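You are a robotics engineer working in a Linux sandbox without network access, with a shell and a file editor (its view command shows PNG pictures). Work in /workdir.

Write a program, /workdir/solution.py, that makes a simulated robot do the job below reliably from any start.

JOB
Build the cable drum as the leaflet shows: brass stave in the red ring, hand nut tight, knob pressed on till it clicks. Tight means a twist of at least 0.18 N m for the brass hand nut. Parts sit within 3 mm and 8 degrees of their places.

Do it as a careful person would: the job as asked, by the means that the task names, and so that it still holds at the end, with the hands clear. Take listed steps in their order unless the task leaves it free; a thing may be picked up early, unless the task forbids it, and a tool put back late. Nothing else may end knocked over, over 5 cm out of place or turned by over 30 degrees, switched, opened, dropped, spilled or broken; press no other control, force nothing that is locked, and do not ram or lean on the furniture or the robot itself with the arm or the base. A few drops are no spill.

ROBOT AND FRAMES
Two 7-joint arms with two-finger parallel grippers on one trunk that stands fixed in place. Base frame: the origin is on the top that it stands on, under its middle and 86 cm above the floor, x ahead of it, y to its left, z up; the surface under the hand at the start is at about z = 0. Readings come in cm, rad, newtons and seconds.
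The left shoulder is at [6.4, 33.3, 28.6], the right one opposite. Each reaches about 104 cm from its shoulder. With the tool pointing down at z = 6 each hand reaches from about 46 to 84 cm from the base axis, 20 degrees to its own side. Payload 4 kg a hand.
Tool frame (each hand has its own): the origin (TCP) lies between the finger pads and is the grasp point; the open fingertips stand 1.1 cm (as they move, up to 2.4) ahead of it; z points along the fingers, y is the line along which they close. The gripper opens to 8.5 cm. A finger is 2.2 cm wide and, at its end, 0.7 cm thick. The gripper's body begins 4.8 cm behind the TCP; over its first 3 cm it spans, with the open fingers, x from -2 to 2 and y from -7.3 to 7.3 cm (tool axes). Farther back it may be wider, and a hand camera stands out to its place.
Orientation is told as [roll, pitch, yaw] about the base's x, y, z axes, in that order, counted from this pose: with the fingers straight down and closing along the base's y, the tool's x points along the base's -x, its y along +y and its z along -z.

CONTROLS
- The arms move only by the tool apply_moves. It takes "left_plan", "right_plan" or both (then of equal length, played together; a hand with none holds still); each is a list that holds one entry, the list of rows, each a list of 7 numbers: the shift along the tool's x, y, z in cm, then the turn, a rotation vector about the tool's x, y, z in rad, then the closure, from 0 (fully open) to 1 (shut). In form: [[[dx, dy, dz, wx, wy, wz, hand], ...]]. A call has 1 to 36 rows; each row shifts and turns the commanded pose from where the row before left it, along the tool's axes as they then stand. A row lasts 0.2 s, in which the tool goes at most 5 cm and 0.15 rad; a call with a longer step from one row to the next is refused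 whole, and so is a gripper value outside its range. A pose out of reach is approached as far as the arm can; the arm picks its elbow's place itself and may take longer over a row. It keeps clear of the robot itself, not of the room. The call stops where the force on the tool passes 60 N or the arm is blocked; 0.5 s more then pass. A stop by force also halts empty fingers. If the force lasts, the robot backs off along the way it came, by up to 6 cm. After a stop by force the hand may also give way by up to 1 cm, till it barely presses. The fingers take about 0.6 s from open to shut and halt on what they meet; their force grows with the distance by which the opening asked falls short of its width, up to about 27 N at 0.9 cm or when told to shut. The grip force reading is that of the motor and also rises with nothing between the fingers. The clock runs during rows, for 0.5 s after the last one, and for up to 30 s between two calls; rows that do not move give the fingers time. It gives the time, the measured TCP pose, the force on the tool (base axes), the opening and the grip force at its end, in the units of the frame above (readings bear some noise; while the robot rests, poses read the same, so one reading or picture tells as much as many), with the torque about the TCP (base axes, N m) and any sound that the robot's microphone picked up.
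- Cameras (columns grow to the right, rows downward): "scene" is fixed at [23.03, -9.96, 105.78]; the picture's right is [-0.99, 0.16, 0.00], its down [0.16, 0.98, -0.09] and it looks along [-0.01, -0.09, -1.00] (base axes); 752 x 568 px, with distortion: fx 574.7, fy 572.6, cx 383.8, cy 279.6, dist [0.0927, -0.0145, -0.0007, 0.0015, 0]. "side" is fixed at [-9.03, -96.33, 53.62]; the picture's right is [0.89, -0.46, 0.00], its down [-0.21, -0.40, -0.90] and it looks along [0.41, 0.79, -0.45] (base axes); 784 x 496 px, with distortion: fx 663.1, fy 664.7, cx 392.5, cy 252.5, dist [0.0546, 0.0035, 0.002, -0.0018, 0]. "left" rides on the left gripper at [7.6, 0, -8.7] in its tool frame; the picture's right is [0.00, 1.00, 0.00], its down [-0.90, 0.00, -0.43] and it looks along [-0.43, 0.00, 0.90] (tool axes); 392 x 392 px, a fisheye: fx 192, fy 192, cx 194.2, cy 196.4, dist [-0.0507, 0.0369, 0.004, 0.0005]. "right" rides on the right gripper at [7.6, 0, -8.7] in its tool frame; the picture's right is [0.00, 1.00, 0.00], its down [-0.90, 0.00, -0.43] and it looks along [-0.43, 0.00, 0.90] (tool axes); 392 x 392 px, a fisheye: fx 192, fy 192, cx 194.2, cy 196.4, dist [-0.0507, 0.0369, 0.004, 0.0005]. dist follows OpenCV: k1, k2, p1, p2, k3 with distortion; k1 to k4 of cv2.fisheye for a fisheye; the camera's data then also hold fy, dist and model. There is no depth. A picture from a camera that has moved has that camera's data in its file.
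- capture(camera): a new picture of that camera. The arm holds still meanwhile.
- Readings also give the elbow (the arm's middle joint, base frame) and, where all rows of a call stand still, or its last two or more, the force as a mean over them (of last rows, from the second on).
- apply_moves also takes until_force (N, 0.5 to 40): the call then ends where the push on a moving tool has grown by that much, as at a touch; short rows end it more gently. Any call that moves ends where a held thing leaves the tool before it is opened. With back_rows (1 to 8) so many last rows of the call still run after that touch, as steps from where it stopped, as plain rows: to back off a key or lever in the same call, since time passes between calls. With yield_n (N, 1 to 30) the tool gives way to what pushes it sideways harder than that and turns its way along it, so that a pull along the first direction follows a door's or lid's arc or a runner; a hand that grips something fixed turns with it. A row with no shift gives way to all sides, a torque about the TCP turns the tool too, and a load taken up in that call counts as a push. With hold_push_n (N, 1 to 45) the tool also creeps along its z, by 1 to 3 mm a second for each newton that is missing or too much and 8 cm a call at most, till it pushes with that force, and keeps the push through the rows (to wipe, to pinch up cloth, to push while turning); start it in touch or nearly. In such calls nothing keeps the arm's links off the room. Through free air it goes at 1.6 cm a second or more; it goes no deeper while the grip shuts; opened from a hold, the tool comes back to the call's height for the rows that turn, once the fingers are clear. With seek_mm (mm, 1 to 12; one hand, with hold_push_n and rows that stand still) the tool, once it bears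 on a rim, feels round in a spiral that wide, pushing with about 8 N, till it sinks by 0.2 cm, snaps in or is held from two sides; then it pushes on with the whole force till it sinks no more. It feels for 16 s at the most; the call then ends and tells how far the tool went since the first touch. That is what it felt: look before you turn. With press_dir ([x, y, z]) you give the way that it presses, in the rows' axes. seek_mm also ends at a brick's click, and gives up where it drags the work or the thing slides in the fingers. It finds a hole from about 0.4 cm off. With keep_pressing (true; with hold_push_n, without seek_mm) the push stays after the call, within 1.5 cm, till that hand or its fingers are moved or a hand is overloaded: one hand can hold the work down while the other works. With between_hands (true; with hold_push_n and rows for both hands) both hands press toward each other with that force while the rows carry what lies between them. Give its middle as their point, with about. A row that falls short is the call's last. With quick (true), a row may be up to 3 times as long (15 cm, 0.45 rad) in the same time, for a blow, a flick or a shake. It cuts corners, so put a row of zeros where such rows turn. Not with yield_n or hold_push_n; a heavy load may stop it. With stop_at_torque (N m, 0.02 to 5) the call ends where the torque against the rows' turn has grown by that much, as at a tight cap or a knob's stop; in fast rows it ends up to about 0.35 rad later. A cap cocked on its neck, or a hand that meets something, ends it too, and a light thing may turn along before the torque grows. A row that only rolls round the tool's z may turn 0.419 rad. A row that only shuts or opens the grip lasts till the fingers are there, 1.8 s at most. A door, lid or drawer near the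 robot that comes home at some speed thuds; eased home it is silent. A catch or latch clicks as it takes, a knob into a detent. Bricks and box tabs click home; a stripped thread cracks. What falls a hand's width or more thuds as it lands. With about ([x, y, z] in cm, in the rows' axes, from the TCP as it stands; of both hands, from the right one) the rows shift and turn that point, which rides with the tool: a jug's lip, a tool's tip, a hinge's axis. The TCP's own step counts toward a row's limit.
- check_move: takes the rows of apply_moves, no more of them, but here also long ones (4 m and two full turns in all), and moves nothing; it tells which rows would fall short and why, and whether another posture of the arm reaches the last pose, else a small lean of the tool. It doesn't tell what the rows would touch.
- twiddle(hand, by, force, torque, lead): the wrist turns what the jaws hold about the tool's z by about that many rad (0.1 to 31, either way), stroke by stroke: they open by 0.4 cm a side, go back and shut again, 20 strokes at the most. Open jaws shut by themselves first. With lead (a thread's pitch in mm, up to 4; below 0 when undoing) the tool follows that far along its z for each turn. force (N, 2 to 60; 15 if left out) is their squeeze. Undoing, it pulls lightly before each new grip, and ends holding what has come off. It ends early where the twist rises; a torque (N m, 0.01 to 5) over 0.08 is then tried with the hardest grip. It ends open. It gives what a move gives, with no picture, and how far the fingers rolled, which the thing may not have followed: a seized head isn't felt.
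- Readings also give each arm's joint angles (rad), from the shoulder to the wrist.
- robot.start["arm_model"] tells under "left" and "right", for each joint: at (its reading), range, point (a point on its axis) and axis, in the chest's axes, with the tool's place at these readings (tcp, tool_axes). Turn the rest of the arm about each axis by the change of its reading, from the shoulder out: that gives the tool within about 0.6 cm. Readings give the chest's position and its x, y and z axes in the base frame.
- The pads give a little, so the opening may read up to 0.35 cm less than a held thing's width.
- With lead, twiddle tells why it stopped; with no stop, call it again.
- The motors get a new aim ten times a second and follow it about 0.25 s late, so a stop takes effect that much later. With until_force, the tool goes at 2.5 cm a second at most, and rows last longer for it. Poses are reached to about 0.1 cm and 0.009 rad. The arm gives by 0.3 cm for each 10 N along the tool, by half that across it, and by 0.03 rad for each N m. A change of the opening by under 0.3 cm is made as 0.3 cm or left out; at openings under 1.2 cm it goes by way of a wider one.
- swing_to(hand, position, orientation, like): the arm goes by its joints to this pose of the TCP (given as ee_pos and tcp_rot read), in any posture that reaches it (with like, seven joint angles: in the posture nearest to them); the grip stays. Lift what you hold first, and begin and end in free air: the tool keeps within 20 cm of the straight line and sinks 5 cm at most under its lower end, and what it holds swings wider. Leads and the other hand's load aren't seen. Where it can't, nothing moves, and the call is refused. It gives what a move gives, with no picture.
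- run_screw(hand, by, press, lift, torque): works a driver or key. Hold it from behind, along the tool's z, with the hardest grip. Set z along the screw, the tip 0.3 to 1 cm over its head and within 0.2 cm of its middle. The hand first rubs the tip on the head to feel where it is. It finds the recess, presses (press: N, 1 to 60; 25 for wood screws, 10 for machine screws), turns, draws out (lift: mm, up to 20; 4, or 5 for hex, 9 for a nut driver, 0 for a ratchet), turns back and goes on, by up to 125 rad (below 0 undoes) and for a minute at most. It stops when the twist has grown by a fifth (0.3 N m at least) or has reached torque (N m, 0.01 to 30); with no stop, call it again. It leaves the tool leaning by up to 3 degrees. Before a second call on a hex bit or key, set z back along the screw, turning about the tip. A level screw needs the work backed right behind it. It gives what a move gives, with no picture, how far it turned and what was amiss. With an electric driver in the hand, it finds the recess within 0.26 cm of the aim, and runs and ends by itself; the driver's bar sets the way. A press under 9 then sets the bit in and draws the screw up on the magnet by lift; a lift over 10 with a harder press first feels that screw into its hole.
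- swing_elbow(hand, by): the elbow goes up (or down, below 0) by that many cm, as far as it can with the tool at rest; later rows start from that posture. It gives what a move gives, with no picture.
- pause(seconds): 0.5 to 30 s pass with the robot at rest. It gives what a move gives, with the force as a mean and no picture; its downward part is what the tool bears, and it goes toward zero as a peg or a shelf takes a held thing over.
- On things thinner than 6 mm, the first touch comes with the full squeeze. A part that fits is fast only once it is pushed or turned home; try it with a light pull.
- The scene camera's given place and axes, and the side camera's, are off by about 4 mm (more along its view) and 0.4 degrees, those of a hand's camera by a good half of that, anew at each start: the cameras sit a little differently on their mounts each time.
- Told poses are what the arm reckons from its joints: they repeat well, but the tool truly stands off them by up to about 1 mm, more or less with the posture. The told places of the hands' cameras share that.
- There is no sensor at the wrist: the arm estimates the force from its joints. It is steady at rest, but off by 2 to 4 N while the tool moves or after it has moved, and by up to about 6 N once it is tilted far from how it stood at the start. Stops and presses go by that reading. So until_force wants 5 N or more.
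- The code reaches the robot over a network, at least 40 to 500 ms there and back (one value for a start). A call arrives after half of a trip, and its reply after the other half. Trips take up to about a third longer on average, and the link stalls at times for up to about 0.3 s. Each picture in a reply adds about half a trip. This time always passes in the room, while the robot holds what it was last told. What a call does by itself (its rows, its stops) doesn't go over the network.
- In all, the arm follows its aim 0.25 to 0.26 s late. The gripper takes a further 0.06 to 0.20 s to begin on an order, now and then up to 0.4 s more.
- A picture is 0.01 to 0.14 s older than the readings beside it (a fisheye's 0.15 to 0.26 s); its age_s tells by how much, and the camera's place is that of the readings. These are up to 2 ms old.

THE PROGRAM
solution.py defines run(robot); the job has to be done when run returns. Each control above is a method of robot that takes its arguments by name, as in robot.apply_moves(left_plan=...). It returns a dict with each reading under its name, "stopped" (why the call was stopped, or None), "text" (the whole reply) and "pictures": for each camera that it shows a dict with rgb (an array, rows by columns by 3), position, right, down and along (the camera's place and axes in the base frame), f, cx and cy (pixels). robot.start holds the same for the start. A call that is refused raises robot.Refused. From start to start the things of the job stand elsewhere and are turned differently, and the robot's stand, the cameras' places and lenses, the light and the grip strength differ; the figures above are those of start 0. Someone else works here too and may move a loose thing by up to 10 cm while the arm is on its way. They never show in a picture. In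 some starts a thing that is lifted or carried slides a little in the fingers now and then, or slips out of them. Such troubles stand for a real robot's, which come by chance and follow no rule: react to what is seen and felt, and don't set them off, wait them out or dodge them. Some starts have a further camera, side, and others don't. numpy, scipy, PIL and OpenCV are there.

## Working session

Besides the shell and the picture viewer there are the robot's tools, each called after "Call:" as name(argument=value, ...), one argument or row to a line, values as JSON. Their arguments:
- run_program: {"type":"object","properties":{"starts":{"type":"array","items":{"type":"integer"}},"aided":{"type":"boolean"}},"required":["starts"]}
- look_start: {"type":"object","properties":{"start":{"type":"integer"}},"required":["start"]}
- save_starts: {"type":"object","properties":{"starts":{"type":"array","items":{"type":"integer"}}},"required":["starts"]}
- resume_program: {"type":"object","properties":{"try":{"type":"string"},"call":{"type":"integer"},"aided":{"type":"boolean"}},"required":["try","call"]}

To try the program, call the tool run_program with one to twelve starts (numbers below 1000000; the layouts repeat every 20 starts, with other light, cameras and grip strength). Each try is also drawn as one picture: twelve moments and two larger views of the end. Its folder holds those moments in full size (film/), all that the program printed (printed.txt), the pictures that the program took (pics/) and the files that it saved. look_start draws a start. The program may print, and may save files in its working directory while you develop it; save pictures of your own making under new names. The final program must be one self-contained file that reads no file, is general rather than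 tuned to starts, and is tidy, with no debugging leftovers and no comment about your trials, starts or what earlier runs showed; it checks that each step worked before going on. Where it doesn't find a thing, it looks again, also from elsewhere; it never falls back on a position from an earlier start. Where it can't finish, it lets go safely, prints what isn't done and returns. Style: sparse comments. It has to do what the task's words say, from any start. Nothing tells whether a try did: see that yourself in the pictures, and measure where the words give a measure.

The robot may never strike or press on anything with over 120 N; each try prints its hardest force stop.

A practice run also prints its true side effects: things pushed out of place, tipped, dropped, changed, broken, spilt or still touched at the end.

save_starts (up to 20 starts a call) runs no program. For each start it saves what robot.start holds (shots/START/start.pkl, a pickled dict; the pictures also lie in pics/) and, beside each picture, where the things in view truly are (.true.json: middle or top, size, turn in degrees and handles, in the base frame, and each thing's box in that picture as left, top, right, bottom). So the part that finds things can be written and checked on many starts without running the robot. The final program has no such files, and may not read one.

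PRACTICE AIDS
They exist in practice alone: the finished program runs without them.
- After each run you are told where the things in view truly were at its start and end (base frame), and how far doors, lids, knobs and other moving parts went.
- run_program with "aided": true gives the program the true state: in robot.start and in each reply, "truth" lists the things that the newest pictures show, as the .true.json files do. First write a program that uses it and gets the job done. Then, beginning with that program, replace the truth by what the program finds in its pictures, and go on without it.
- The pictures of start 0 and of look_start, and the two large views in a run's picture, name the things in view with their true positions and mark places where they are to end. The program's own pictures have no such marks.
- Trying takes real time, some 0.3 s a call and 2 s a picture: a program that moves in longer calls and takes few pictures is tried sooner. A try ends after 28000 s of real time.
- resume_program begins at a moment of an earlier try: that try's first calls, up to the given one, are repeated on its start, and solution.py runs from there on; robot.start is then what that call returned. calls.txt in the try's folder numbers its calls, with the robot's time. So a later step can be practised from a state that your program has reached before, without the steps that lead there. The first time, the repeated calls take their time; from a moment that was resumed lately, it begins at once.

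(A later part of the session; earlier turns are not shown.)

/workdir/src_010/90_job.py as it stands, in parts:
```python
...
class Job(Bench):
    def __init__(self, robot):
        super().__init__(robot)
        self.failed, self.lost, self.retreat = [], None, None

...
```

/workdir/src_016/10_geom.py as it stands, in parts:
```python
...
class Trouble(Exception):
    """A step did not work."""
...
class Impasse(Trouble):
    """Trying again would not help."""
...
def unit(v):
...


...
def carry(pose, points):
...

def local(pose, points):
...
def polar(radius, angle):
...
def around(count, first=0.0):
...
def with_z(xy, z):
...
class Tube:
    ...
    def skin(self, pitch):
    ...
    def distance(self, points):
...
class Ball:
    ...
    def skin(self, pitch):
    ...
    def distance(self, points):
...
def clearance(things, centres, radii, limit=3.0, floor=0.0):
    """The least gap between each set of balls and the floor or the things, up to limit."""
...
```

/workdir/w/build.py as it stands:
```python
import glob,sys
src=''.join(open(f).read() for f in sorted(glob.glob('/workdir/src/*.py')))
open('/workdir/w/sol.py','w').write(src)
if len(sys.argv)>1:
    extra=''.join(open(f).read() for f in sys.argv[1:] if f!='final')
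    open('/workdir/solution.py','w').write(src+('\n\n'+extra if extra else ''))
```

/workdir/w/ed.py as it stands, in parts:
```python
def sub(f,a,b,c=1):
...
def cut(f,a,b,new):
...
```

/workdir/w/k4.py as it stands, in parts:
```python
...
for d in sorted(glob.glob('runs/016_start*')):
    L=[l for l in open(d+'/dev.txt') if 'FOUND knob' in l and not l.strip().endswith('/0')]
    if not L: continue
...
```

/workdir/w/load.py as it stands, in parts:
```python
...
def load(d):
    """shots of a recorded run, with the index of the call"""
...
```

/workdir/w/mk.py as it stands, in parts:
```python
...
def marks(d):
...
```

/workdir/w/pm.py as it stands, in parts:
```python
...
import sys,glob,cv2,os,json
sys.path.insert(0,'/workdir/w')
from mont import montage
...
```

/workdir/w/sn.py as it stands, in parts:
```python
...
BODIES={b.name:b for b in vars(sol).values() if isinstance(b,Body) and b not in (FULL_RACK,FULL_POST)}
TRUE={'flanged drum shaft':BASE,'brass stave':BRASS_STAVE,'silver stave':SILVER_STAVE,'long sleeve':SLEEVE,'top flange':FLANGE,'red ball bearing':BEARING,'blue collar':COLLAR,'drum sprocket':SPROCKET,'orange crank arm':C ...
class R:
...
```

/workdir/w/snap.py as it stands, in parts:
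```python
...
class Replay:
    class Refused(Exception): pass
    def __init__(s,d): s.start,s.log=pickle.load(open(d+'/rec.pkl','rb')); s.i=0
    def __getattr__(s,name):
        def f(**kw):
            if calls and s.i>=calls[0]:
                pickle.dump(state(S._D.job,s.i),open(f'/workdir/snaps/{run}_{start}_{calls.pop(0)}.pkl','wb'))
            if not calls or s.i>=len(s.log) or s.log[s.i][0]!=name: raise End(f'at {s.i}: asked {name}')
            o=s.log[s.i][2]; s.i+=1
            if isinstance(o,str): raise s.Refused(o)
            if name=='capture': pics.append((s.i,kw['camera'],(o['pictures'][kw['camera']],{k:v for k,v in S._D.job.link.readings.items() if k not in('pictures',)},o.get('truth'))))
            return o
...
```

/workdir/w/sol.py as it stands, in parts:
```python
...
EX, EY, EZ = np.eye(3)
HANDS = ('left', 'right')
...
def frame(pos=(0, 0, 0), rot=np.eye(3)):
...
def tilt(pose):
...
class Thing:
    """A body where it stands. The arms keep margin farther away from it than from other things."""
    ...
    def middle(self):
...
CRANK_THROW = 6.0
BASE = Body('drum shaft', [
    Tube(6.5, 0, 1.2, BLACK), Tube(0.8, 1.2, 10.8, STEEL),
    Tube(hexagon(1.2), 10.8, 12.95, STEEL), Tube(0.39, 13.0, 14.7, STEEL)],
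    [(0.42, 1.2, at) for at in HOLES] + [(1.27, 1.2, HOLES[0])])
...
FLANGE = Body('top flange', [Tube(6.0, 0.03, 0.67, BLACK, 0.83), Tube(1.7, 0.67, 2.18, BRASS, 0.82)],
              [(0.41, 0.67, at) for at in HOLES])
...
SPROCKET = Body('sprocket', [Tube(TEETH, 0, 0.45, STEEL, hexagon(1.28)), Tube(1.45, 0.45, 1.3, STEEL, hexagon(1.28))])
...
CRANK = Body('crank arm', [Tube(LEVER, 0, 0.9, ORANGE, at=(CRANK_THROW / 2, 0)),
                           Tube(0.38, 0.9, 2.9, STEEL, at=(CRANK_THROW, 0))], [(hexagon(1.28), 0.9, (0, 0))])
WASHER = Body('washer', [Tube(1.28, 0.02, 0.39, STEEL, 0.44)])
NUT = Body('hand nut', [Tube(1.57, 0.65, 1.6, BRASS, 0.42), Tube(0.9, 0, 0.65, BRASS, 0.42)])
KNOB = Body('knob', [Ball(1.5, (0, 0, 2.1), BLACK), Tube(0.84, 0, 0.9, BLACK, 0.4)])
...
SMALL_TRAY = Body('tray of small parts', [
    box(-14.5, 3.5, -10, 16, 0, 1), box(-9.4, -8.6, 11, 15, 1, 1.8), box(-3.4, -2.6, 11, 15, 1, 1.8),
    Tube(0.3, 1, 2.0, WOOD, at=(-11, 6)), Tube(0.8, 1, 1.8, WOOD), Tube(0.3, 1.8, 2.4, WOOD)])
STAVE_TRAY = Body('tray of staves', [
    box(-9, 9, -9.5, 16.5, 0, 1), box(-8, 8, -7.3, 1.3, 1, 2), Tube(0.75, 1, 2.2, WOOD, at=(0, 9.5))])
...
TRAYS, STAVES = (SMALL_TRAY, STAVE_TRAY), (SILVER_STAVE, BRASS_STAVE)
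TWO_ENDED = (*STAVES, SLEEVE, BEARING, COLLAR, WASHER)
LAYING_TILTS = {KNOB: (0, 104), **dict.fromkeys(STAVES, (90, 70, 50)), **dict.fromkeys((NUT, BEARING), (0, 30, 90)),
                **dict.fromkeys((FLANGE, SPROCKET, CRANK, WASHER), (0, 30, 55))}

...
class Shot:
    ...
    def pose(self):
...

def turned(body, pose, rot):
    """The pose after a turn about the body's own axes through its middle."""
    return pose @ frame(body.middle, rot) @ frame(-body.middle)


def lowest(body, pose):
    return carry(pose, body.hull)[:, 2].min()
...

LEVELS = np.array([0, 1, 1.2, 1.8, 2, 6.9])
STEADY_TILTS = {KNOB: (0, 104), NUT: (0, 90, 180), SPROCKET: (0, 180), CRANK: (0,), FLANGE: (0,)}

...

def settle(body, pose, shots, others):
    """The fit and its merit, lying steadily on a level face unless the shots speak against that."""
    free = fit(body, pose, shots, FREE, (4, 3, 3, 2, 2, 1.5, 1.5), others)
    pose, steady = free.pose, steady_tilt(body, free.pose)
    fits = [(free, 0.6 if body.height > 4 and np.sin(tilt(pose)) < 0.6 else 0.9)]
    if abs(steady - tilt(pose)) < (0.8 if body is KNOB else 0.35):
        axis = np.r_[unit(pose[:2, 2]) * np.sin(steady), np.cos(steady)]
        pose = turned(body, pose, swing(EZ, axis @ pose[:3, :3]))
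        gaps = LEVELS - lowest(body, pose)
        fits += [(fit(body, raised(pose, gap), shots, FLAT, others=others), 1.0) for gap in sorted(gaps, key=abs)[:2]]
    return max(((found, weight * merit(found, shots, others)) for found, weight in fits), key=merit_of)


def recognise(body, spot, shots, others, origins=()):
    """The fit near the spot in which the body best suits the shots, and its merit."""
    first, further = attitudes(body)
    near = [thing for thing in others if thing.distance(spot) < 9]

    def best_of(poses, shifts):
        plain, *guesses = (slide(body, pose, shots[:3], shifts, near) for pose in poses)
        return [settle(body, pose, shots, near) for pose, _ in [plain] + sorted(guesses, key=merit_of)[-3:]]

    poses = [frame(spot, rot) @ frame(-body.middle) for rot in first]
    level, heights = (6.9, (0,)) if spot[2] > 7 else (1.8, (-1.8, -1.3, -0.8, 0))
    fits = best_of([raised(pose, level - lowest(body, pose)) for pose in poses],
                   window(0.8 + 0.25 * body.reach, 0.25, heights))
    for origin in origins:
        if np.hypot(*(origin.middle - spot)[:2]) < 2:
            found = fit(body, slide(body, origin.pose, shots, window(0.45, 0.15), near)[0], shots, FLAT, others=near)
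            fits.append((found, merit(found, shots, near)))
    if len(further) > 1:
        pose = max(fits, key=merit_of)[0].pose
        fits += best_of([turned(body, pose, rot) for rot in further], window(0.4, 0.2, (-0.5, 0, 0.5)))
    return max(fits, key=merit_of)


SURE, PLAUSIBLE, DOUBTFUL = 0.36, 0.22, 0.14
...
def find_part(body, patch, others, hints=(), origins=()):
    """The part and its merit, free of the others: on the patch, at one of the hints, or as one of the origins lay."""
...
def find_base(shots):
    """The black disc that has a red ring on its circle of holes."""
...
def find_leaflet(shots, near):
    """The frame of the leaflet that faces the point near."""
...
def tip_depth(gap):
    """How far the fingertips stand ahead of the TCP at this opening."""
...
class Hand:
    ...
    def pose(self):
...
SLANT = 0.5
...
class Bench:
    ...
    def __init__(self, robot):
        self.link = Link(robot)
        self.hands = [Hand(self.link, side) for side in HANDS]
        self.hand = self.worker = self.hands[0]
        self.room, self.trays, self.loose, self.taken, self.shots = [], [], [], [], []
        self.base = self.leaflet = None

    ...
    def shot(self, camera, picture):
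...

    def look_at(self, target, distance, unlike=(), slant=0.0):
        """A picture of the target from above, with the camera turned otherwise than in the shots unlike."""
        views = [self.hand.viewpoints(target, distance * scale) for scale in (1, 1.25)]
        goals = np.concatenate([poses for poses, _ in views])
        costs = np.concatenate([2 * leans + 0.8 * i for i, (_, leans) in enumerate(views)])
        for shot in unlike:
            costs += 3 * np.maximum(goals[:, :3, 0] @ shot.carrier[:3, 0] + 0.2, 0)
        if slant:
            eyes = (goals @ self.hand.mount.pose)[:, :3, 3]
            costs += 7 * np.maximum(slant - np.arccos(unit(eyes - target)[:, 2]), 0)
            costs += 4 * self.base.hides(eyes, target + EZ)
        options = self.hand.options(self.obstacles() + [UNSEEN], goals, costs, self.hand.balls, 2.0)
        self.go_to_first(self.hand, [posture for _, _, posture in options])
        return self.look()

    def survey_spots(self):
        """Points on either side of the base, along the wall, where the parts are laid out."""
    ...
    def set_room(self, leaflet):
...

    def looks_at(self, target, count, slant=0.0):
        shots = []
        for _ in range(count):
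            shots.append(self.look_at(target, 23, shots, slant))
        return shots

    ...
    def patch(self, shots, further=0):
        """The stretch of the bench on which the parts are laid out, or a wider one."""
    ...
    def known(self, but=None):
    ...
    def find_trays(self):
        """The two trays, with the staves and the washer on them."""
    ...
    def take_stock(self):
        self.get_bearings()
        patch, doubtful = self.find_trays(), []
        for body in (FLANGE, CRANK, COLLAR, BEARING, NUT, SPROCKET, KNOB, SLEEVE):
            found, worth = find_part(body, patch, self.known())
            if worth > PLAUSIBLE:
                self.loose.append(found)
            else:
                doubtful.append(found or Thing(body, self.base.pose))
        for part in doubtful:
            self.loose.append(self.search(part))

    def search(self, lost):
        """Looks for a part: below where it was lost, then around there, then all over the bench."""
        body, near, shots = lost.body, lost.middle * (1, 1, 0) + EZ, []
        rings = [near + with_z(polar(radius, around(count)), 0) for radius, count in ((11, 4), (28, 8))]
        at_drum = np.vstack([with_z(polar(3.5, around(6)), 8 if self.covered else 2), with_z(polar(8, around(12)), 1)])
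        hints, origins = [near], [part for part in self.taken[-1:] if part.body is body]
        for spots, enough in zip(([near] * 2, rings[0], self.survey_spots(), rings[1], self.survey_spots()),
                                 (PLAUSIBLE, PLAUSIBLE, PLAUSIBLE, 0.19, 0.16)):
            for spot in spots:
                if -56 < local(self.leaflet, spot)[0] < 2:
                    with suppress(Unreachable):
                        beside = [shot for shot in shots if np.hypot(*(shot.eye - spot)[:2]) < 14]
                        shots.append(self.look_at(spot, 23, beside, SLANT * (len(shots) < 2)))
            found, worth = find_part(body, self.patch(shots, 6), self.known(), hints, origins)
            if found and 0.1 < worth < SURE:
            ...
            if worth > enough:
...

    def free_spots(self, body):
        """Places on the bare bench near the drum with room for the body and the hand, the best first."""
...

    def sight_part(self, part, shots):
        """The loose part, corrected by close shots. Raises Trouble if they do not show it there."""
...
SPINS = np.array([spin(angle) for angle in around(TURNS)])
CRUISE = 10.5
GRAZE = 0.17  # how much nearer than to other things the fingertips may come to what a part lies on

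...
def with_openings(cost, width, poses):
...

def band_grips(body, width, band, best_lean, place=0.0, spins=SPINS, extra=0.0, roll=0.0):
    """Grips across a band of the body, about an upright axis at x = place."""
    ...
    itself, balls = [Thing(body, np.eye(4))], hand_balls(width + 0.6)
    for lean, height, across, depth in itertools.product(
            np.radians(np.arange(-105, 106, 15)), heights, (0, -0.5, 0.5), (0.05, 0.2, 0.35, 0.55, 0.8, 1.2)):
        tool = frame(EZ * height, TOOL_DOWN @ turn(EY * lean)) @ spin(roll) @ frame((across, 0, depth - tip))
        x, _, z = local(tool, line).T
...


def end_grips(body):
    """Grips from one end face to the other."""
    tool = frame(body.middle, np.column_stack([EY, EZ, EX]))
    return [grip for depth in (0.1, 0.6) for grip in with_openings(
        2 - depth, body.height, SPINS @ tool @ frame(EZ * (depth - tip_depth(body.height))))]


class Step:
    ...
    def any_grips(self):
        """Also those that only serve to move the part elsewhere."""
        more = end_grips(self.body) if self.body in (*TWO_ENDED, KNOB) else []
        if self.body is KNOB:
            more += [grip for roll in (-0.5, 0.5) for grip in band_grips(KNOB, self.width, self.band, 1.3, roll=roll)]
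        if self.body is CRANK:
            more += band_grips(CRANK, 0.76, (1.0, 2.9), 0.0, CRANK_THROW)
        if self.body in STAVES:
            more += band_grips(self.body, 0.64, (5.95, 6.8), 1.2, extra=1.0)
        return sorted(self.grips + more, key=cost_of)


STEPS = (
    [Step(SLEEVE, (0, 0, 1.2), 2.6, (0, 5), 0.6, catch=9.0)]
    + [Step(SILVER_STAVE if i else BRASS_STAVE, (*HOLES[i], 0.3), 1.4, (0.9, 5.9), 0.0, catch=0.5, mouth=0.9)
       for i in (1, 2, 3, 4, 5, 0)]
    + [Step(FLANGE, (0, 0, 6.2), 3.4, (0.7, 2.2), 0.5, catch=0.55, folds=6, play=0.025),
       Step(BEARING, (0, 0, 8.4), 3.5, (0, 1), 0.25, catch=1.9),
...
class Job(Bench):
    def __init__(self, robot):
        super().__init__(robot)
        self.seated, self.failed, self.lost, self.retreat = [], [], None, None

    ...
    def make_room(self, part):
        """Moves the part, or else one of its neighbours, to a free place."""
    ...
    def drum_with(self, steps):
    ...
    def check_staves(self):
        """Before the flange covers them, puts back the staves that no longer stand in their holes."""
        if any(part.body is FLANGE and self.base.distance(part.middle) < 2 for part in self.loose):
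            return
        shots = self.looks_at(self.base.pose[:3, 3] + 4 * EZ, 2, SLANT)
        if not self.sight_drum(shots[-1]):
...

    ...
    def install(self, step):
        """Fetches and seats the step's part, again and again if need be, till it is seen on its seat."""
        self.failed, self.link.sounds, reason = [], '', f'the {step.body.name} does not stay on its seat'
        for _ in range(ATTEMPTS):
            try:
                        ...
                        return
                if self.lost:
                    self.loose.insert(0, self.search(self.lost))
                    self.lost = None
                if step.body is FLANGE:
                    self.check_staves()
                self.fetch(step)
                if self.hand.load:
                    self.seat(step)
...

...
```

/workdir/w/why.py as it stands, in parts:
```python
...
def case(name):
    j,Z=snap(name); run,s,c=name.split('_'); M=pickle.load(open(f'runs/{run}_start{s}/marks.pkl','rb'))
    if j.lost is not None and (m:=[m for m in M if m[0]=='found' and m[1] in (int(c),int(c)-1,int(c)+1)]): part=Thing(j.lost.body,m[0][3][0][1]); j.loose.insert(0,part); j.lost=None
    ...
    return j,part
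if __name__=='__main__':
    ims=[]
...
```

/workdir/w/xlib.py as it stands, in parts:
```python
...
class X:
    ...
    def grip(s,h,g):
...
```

```bash
cd /workdir; export OMP_NUM_THREADS=1; cat w/ed.py; cat > /tmp/e1.py <<'E'
import sys; sys.path.insert(0,'/workdir/w')
from ed import *
# grips
sub('80','''CRUISE = 10.5
''','''LEANS, OVERTURNED = np.radians(np.arange(-105, 106, 15)), np.radians(np.arange(120, 241, 15))
CRUISE = 10.5
''')
sub('80','''def band_grips(body, width, band, best_lean, place=0.0, spins=SPINS, extra=0.0, roll=0.0):''',
'''def band_grips(body, width, band, best_lean, place=0.0, spins=SPINS, extra=0.0, roll=0.0, leans=LEANS):''')
sub('80','''    for lean, height, across, depth in itertools.product(
            np.radians(np.arange(-105, 106, 15)), heights, (0, -0.5, 0.5), (0.05, 0.2, 0.35, 0.55, 0.8, 1.2)):
''','''    depths = 0.05, 0.2, 0.35, 0.55, 0.8, 1.2
    for lean, height, across, depth in itertools.product(leans, heights, (0, -0.5, 0.5), depths):
''')
sub('80','''    return [grip for depth in (0.1, 0.6) for grip in with_openings(
        2 - depth, body.height, SPINS @ tool @ frame(EZ * (depth - tip_depth(body.height))))]
''','''    return [grip for depth in (0.1, 0.6) for across in (0, -0.7, 0.7) for grip in with_openings(
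        2 - depth + abs(across), body.height, SPINS @ tool @ frame((across, 0, depth - tip_depth(body.height))))]
''')
sub('80','''        more = end_grips(self.body) if self.body in (*TWO_ENDED, KNOB) else []
        if self.body is KNOB:
            more += [grip for roll in (-0.5, 0.5) for grip in band_grips(KNOB, self.width, self.band, 1.3, roll=roll)]
        if self.body is CRANK:
            more += band_grips(CRANK, 0.76, (1.0, 2.9), 0.0, CRANK_THROW)
        if self.body in STAVES:
            more += band_grips(self.body, 0.64, (5.95, 6.8), 1.2, extra=1.0)
        return sorted(self.grips + more, key=cost_of)
''','''        body, width, band = self.body, self.width, self.band
        grips = self.grips + (end_grips(body) if body in (*TWO_ENDED, KNOB) else [])
        if body in (KNOB, NUT):
            grips += band_grips(body, width, band, np.pi, leans=OVERTURNED)
        if body is KNOB:
            grips += [grip for roll in (-0.5, 0.5) for grip in band_grips(body, width, band, 1.3, roll=roll)]
        if body is SPROCKET:
            grips += band_grips(body, 5.5, (0, 0.45), np.pi, spins=SPINS[::2], leans=OVERTURNED)
        if body is CRANK:
            grips += band_grips(body, 0.76, (1.0, 2.9), 0.0, CRANK_THROW)
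            grips += band_grips(body, width - 0.33, band, np.pi, CRANK_THROW / 2, SPINS[::12], leans=OVERTURNED)
        if body in STAVES:
            grips += band_grips(body, 0.64, (5.95, 6.8), 1.2, extra=1.0)
        snug = [grip._replace(opening=grip.width + 0.35) for grip in grips if grip.opening < grip.width + 1]
        return sorted(grips, key=cost_of) + sorted(snug, key=cost_of)
''')
sub('20',"**dict.fromkeys((FLANGE, SPROCKET, CRANK, WASHER), (0, 30, 55))}","**dict.fromkeys((FLANGE, SPROCKET, CRANK, WASHER), (0, 30, 55, 70))}")
# recognition
sub('40','''def turned(body, pose, rot):
    """The pose after a turn about the body's own axes through its middle."""
    return pose @ frame(body.middle, rot) @ frame(-body.middle)
''','''def turned(body, pose, rot):
    """The pose after a turn about the body's own axes through the middle of its main solid."""
    hull = body.solids[0].hull()
    pivot = (hull.min(0) + hull.max(0)) / 2
    return pose @ frame(pivot, rot) @ frame(-pivot)
''')
sub('40',"LEVELS = np.array([0, 1, 1.2, 1.8, 2, 6.9])\nSTEADY_TILTS = {KNOB: (0, 104),","LEVELS = np.array([0, 1, 1.2, 1.8, 2, 6.9, 13])\nSTEADY_TILTS = {KNOB: (0, 87, 104, 136, 180),")
sub('40',"    if abs(steady - tilt(pose)) < (0.8 if body is KNOB else 0.35):","    if abs(steady - tilt(pose)) < (0.8 if body is KNOB else 0.35):")
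sub('40',"    level, heights = (6.9, (0,)) if spot[2] > 7 else (1.8, (-1.8, -1.3, -0.8, 0))","    level, heights = (LEVELS[LEVELS < spot[2]].max(), (0,)) if spot[2] > 7 else (1.8, (-1.8, -1.3, -0.8, 0))")
E
python3 /tmp/e1.py; grep -n "turned(" src/*.py
```

```text
def sub(f,a,b,c=1):
    f=__import__('glob').glob(f'/workdir/src/{f}*')[0] if f[0].isdigit() else f
    s=open(f).read(); assert a in s,(f,a); open(f,'w').write(s.replace(a,b,c))
def cut(f,a,b,new):
    f=__import__('glob').glob(f'/workdir/src/{f}*')[0] if f[0].isdigit() else f
    s=open(f).read(); i=s.index(a); j=s.index(b,i) if b else len(s); open(f,'w').write(s[:i]+new+s[j:])
src/40_find.py:51:def turned(body, pose, rot):
src/40_find.py:105:        pose = turned(body, pose, swing(EZ, axis @ pose[:3, :3]))
src/40_find.py:130:        fits += best_of([turned(body, pose, rot) for rot in further], window(0.4, 0.2, (-0.5, 0, 0.5)))
src/80_grip.py:105:    return [part.pose] + [turned(part.body, part.pose, turn(np.pi * EX))] * (part.body in TWO_ENDED)
```

```bash
cd /workdir; export OMP_NUM_THREADS=1; cat > /tmp/e2.py <<'E'
import sys; sys.path.insert(0,'/workdir/w')
from ed import *
sub('40','''def settle(body, pose, shots, others):''','''def balanced(thing, others):
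    """Whether the points on which a thing rests lie around its middle."""
    points = carry(thing.pose, np.vstack([thing.body.hull, thing.body.skin[0]]))
    gaps = clearance(others, points[:, None], 0.0)
    feet = points[gaps < max(gaps.min(), 0) + 0.45] - thing.middle
    return (feet[:, :2] @ polar(1.0, around(12)).T).max(0).min() > -0.4


def settle(body, pose, shots, others):''')
sub('40','''    fits = [(free, 0.6 if body.height > 4 and np.sin(tilt(pose)) < 0.6 else 0.9)]
''','''    fits = [(free, 0.6 if body.height > 4 and np.sin(tilt(pose)) < 0.6 else 0.9 if balanced(free, others) else 0.7)]
''')
sub('70','''    def look_at(self, target, distance, unlike=(), slant=0.0):
        """A picture of the target from above, with the camera turned otherwise than in the shots unlike."""
''','''    def look_at(self, target, distance, unlike=(), slant=0.0, axis=EZ):
        """A picture of the target from above, with the camera turned otherwise than in the shots unlike.

        With slant, it is taken from aside by that angle, and across the axis if that leans.
        """
''')
sub('70','''            costs += 7 * np.maximum(slant - np.arccos(unit(eyes - target)[:, 2]), 0)
''','''            ways = unit(eyes - target)
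            costs += 7 * np.maximum(slant - np.arccos(ways[:, 2]), 0) + 5 * np.abs(ways[:, :2] @ axis[:2])
''')
sub('70','''    def looks_at(self, target, count, slant=0.0):
        shots = []
        for _ in range(count):
            shots.append(self.look_at(target, 23, shots, slant))
''','''    def looks_at(self, target, count, slant=0.0, axis=EZ):
        shots = []
        for _ in range(count):
            shots.append(self.look_at(target, 23, shots, slant, axis))
''')
sub('70','''            if worth > PLAUSIBLE:
                self.loose.append(found)
''','''            if worth > PLAUSIBLE and not (body is KNOB and tilt(found.pose) > 0.3):
                self.loose.append(found)
''')
cut('70','    def search(self, lost):','    def free_spots','''    def hiding_places(self):
        """Points on and beside the drum, where a part does not stand out."""
        points = [with_z(polar(3.5, around(6)), 8 if self.covered else 2), with_z(polar(8, around(12)), 1)]
        if any(step.body is CRANK for step in self.seated):
            points.append([(2.5, 0, 14), (4.5, 0, 14)])
        return carry(self.base.pose, np.vstack(points))

    def search(self, lost):
        """Looks for a part: below where it was lost, then around there, then all over the bench."""
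        body, near, shots, examined = lost.body, lost.middle * (1, 1, 0) + EZ, [], []
        rings = [near + with_z(polar(radius, around(count)), 0) for radius, count in ((11, 4), (28, 8))]
        hints, origins = [near], [part for part in self.taken[-1:] if part.body is body]
        for spots, enough in zip(([near] * 2, rings[0], self.survey_spots(), rings[1], self.survey_spots()),
                                 (PLAUSIBLE, PLAUSIBLE, PLAUSIBLE, 0.19, 0.16)):
            for spot in spots:
                if -56 < local(self.leaflet, spot)[0] < 2:
                    with suppress(Unreachable):
                        beside = [shot for shot in shots if np.hypot(*(shot.eye - spot)[:2]) < 14]
                        shots.append(self.look_at(spot, 23, beside, SLANT * (len(shots) < 2)))
            found, worth = find_part(body, self.patch(shots, 6), self.known(), hints, origins)
            if (worth > 0.1 and (worth < SURE or np.sin(tilt(found.pose)) > 0.3)
                    and all(np.linalg.norm(found.middle - spot) > 3 for spot in examined)):
                examined.append(found.middle)
                with suppress(Unreachable):
                    shots += self.looks_at(found.middle, 2, SLANT, found.pose[:3, 2])
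                found, worth = find_part(body, self.patch(shots, 6), self.known(), [found.middle], origins)
            if worth > enough:
                return found
            hints = [near, *examined, *self.hiding_places()]
        raise Impasse(f'the {body.name} is not in sight')

    def recount(self, place):
        """Looks whether the loose parts around a place still lie as they did, and finds those that do not."""
        for part in [part for part in self.loose if part.distance(place) < 14]:
            try:
                self.sight_part(part, [self.look_at(part.middle, 20)])
            except Trouble:
                self.loose.remove(part)
                with suppress(Trouble):
                    part = self.search(part)
                self.loose.append(part)

''')
sub('70',"self.room, self.trays, self.loose, self.taken, self.shots = [], [], [], [], []","self.room, self.trays, self.loose, self.taken, self.seated, self.shots = [], [], [], [], [], []")
sub('90',"self.seated, self.failed, self.lost, self.retreat = [], [], None, None","self.failed, self.lost, self.retreat = [], None, None")
sub('90','''        if any(part.body is FLANGE and self.base.distance(part.middle) < 2 for part in self.loose):
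            return
''','''        for part in self.loose:
            if part.body is FLANGE and self.base.distance(part.middle) < 2:
                with suppress(Impasse):
                    self.make_room(part)
                    raise Trouble('the top flange lay on the staves')
                return
''')
sub('90','''                if self.lost:
                    self.loose.insert(0, self.search(self.lost))
                    self.lost = None
''','''                if self.lost:
                    self.loose.insert(0, self.search(self.lost))
                    self.lost = None
                if len(self.failed) == 2 and not recounted:
                    recounted = True
                    self.recount(self.failed[-1][:3, 3])
''')
sub('90','''        self.failed, self.link.sounds, reason = [], '', f'the {step.body.name} does not stay on its seat'
''','''        self.failed, self.link.sounds = [], ''
        reason, recounted = f'the {step.body.name} does not stay on its seat', False
''')
E
python3 /tmp/e2.py; sed -n 1,40p src/10_geom.py; ls snaps | grep 016; cat w/b8.py | head -50
```

```text
"""Builds the cable drum of the leaflet. Lengths are in cm, angles in rad, poses 4x4 matrices."""
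import copy
import itertools
from collections import namedtuple
from contextlib import suppress
from functools import cached_property, lru_cache, reduce
from operator import attrgetter, itemgetter

import cv2
import numpy as np
from scipy import ndimage
from scipy.sparse.csgraph import dijkstra
from scipy.spatial import cKDTree
from scipy.spatial.transform import Rotation

EX, EY, EZ = np.eye(3)
HANDS = ('left', 'right')
cost_of, merit_of = attrgetter('cost'), itemgetter(1)


class Trouble(Exception):
    """A step did not work."""


class Unreachable(Trouble):
    """The arm cannot get there."""


class Impasse(Trouble):
    """Trying again would not help."""


# ---------------------------------------------------------------- geometry

def unit(v):
    return v / (np.linalg.norm(v, axis=-1, keepdims=True) + 1e-12)


def turn(vector):
    return Rotation.from_rotvec(vector).as_matrix()
016_80_246.pkl
016_80_269.pkl
016_85_449.pkl
016_85_509.pkl
016_92_646.pkl
from mk import *
O=pickle.load(open('/tmp/cands.pkl','rb'))
F=eval('lambda o:'+(sys.argv[1] if len(sys.argv)>1 else "o['w']*o['share']**.3*o['bare']**1.5"))
def line(o): return f"{o['d'][6:8]}_{o['d'][14:]} {F(o):.2f} w{o['w']:.2f} s{o['sup']:.2f} l{o['lines']:.2f} c{o['col']:.2f} b{o['bare']:.2f} sh{o['share']:.2f} sc{o['sc']:.2f} n{o['n']} {o['at'].round(1)}"
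for nm in sorted({o['name'] for o in O}):
    A=[o for o in O if o['name']==nm]; T=[max([o for o in A if o['d']==d and o['e']<1],key=F,default=None) for d in {o['d'] for o in A}]; T=sorted([t for t in T if t],key=F)
    N=sorted([o for o in A if o['e']>2.5],key=F,reverse=True)
    print(nm,'true',len(T),'med %.2f'%np.median([F(t) for t in T] or [0]),'tilt errs',[(t['d'][14:],round(t['tl']),t['tt']) for t in T if abs(t['tl']-t['tt'])>6])
    for o in T[:2]: print('   T',line(o))
    for o in N[:2]: print('   F',line(o))
```

```bash
cd /workdir; export OMP_NUM_THREADS=1; cat > /tmp/e3.py <<'E'
import sys; sys.path.insert(0,'/workdir/w')
from ed import *
cut('90',"        for part in self.loose:\n            if part.body is FLANGE and","        shots = self.looks_at(self.base.pose[:3, 3] + 4 * EZ, 2, SLANT)",'''        flange = next(part for part in self.loose if part.body is FLANGE)
        if self.base.distance(flange.middle) < 2:
            self.make_room(flange)
            raise Trouble('the top flange lay on the staves')
''')
E
python3 /tmp/e3.py; cat > w/b11.py <<'E'
"""b11.py make RUN : saves search cases of a logged run;  b11.py [filter] : find_part on them with the current sources"""
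from sn import *
from multiprocessing import Pool
import os
def make(d):
    st,log=pickle.load(open(d+'/rec.pkl','rb')); M=pickle.load(open(d+'/marks.pkl','rb')); j=Job(R(st)); L=open(d+'/dev.txt').read().split('\n')
    sh=[j.shot(c,p) for c,p in st['pictures'].items()]; j.base=find_base(sh); j.set_room(find_leaflet(sh,j.base.middle))
    caps=[]; r=st
    for i,(n,kw,o) in enumerate(log):
        if isinstance(o,str): continue
        if n=='capture': caps.append((i,kw['camera'],o['pictures'][kw['camera']],{k:v for k,v in r.items() if k!='pictures'},o.get('truth')))
        elif 'time' in o: r=o
    def shot(c): j.link.readings=c[3]; return j.shot(c[1],c[2])
    j.hand=j.worker=j.hands[HANDS.index(caps[0][1])]; j.survey=lambda:None; j.shots=[shot(c) for c in caps[:9]]; j.find_trays(); trays=[t.pose for t in j.trays]
    stock=[m[3][0] for m in M if m[0]=='stock']; out=[]
    for m in M:
        if m[0]!='found': continue
        c=m[1]; name,pose=m[3][0]; F=[l for l in L if l.startswith(f'[{c+1}]  find {name}')]; n=int(F[-1].split()[-1]); S=[x for x in caps if x[0]<=c][-n:]
        truth={}
        for x in caps:
            if x[0]<=c and x[0]>=S[0][0]:
                for t in x[4] or []: truth[t['name'],tuple(np.round(t['centre']))]=t
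        T=list(truth.values()); drum=[x for x in M if x[1]<=c and x[0]=='drum']; base=drum[-1][3][0][1] if drum else j.base.pose
        k=sum(1 for l in L if ' seated ' in l and ' True ' in l and int(l[1:l.index(']')])<=c+1)
        done=[s.body.name for s in STEPS[:k+1]]; loose=[(nm,p) for nm,p in stock if (nm not in done or 'silver' in nm) and any(np.linalg.norm(carry(p,BODIES[nm].middle)-t['centre'])<.6 for t in T if t['name'] in TRUE and TRUE[t['name']].name==nm) and np.linalg.norm(p[:3,3]-pose[:3,3])>1.5]
        tk=[x for x in M if x[1]<=c and x[0]=='part' and x[3][0][0]==name]; fl=[l for l in L if l.startswith(f'[{c+1}] FOUND')][-1]; near=np.array(fl.split('from [')[1].split(']')[0].split(),float)
        cand=[t for t in T if t['name'] in TRUE and TRUE[t['name']].name==name]; mid=carry(pose,BODIES[name].middle); t=min(cand,key=lambda t:np.linalg.norm(mid-t['centre']))
        out.append(dict(id=f'{d[5:8]}_{d[14:]}:{c+1}',start={k:v for k,v in st.items() if k!='pictures'},name=name,old=pose,oldw=float(F[-1].split(name)[1].split()[0]),shots=[x[:4] for x in S],mount=m[2],leaflet=j.leaflet,base=base,k=k,trays=trays,loose=loose,origin=tk[-1][3][0][1] if tk else None,near=near*(1,1,0)+EZ,true=t))
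    os.makedirs('cases',exist_ok=True)
    for o in out: pickle.dump(o,open(f"cases/{o['id']}.pkl",'wb'))
def world(f):
    o=pickle.load(open(f,'rb')); j=Job(R(o['start'])); j.set_room(o['leaflet']); j.base=Thing(BASE,o['base']); j.seated=STEPS[:o['k']]; j.base=j.drum_with(j.seated)
    j.trays=[Thing(b,p) for b,p in zip((STAVE_TRAY,SMALL_TRAY),o['trays'])]; j.loose=[Thing(BODIES[n],p) for n,p in o['loose']]; S=[]
    j.hand=j.worker=j.hands[HANDS.index(o['shots'][0][1])]; j.hand.mount.pose=o['mount']
    for c in o['shots']: j.link.readings=c[3]; S.append(j.shot(c[1],c[2]))
    j.shots=S; return o,j,S
def ev(f):
    o,j,S=world(f); body=BODIES[o['name']]; t0=time.time()
    g,w=find_part(body,j.patch(S,6),j.known(),[o['near']]+([*j.hiding_places()] if len(S)>4 else []),[Thing(body,o['origin'])] if o['origin'] is not None else [])
    def err(p):
        a,b=np.degrees(tilt(p)),o['true']['tilt']
        if body in TWO_ENDED: a,b=min(a,180-a),min(b,180-b)
        return np.linalg.norm(carry(p,body.middle)-o['true']['centre']),a-b
    (e0,a0),(e1,a1)=err(o['old']),err(g.pose)
    if max(e0,e1)>.3 or max(abs(a0),abs(a1))>5 or w<o['oldw']-.05: print(o['id'],o['name'],'n',len(S),'true tilt',o['true']['tilt'],'old %.2f e%.2f t%.0f'%(o['oldw'],e0,a0),'new %.2f e%.2f t%.0f'%(w,e1,a1),'%.0fs'%(time.time()-t0),flush=True)
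    return e0>.3 or abs(a0)>6,e1>.3 or abs(a1)>6
if __name__=='__main__':
    with Pool(2) as p:
        if sys.argv[1:2]==['make']: p.map(make,sorted(glob.glob(f'runs/{sys.argv[2]}_start*')),1)
        else: r=np.array(p.map(ev,[f for f in sorted(glob.glob('cases/*.pkl')) if len(sys.argv)<2 or any(a in f for a in sys.argv[1:])],1)); print(len(r),'bad old/new',r.sum(0))
E
pkill -f snap.py; sleep 1; pkill -f snap.py; sleep 1; pkill -f snap.py; sleep 1; pkill -f snap.py; time python3 w/b11.py make 016; ls cases | wc -l; du -sh cases
```

```text
98
139M	casesmultiprocessing.pool.RemoteTraceback: 
"""
Traceback (most recent call last):
  File "/workdir/w/b11.py", line 27, in make
    cand=[t for t in T if t['name'] in TRUE and TRUE[t['name']].name==name]; mid=carry(pose,BODIES[name].middle); t=min(cand,key=lambda t:np.linalg.norm(mid-t['centre']))
                                                                                                                    ~~~^^^^^^^^^^^^^^^^^^^^^^^^^^^^^^^^^^^^^^^^^^^^^^^^^^^
ValueError: min() iterable argument is empty
"""

The above exception was the direct cause of the following exception:

Traceback (most recent call last):
  File "/workdir/w/b11.py", line 49, in <module>
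    if sys.argv[1:2]==['make']: p.map(make,sorted(glob.glob(f'runs/{sys.argv[2]}_start*')),1)
                                ~~~~~^^^^^^^^^^^^^^^^^^^^^^^^^^^^^^^^^^^^^^^^^^^^^^^^^^^^^^^^
ValueError: min() iterable argument is empty

real	1m27.070s
user	2m38.459s
sys	0m2.027s
```

```bash
cd /workdir; ls; wc -l src/*; diff -rq src src_016
```

```text
cases
pics
runs
shots
snaps
solution.py
src
src_010
src_012
src_013
src_014
src_015
src_016
start0
w
   366 src/10_geom.py
    61 src/20_parts.py
   235 src/30_vision.py
   256 src/40_find.py
   211 src/50_arm.py
   161 src/60_hand.py
   306 src/70_bench.py
   216 src/80_grip.py
   397 src/90_job.py
  2209 total
Files src/20_parts.py and src_016/20_parts.py differ
Files src/40_find.py and src_016/40_find.py differ
Files src/70_bench.py and src_016/70_bench.py differ
Files src/80_grip.py and src_016/80_grip.py differ
Files src/90_job.py and src_016/90_job.py differ
Only in src_016: extra.txt
```

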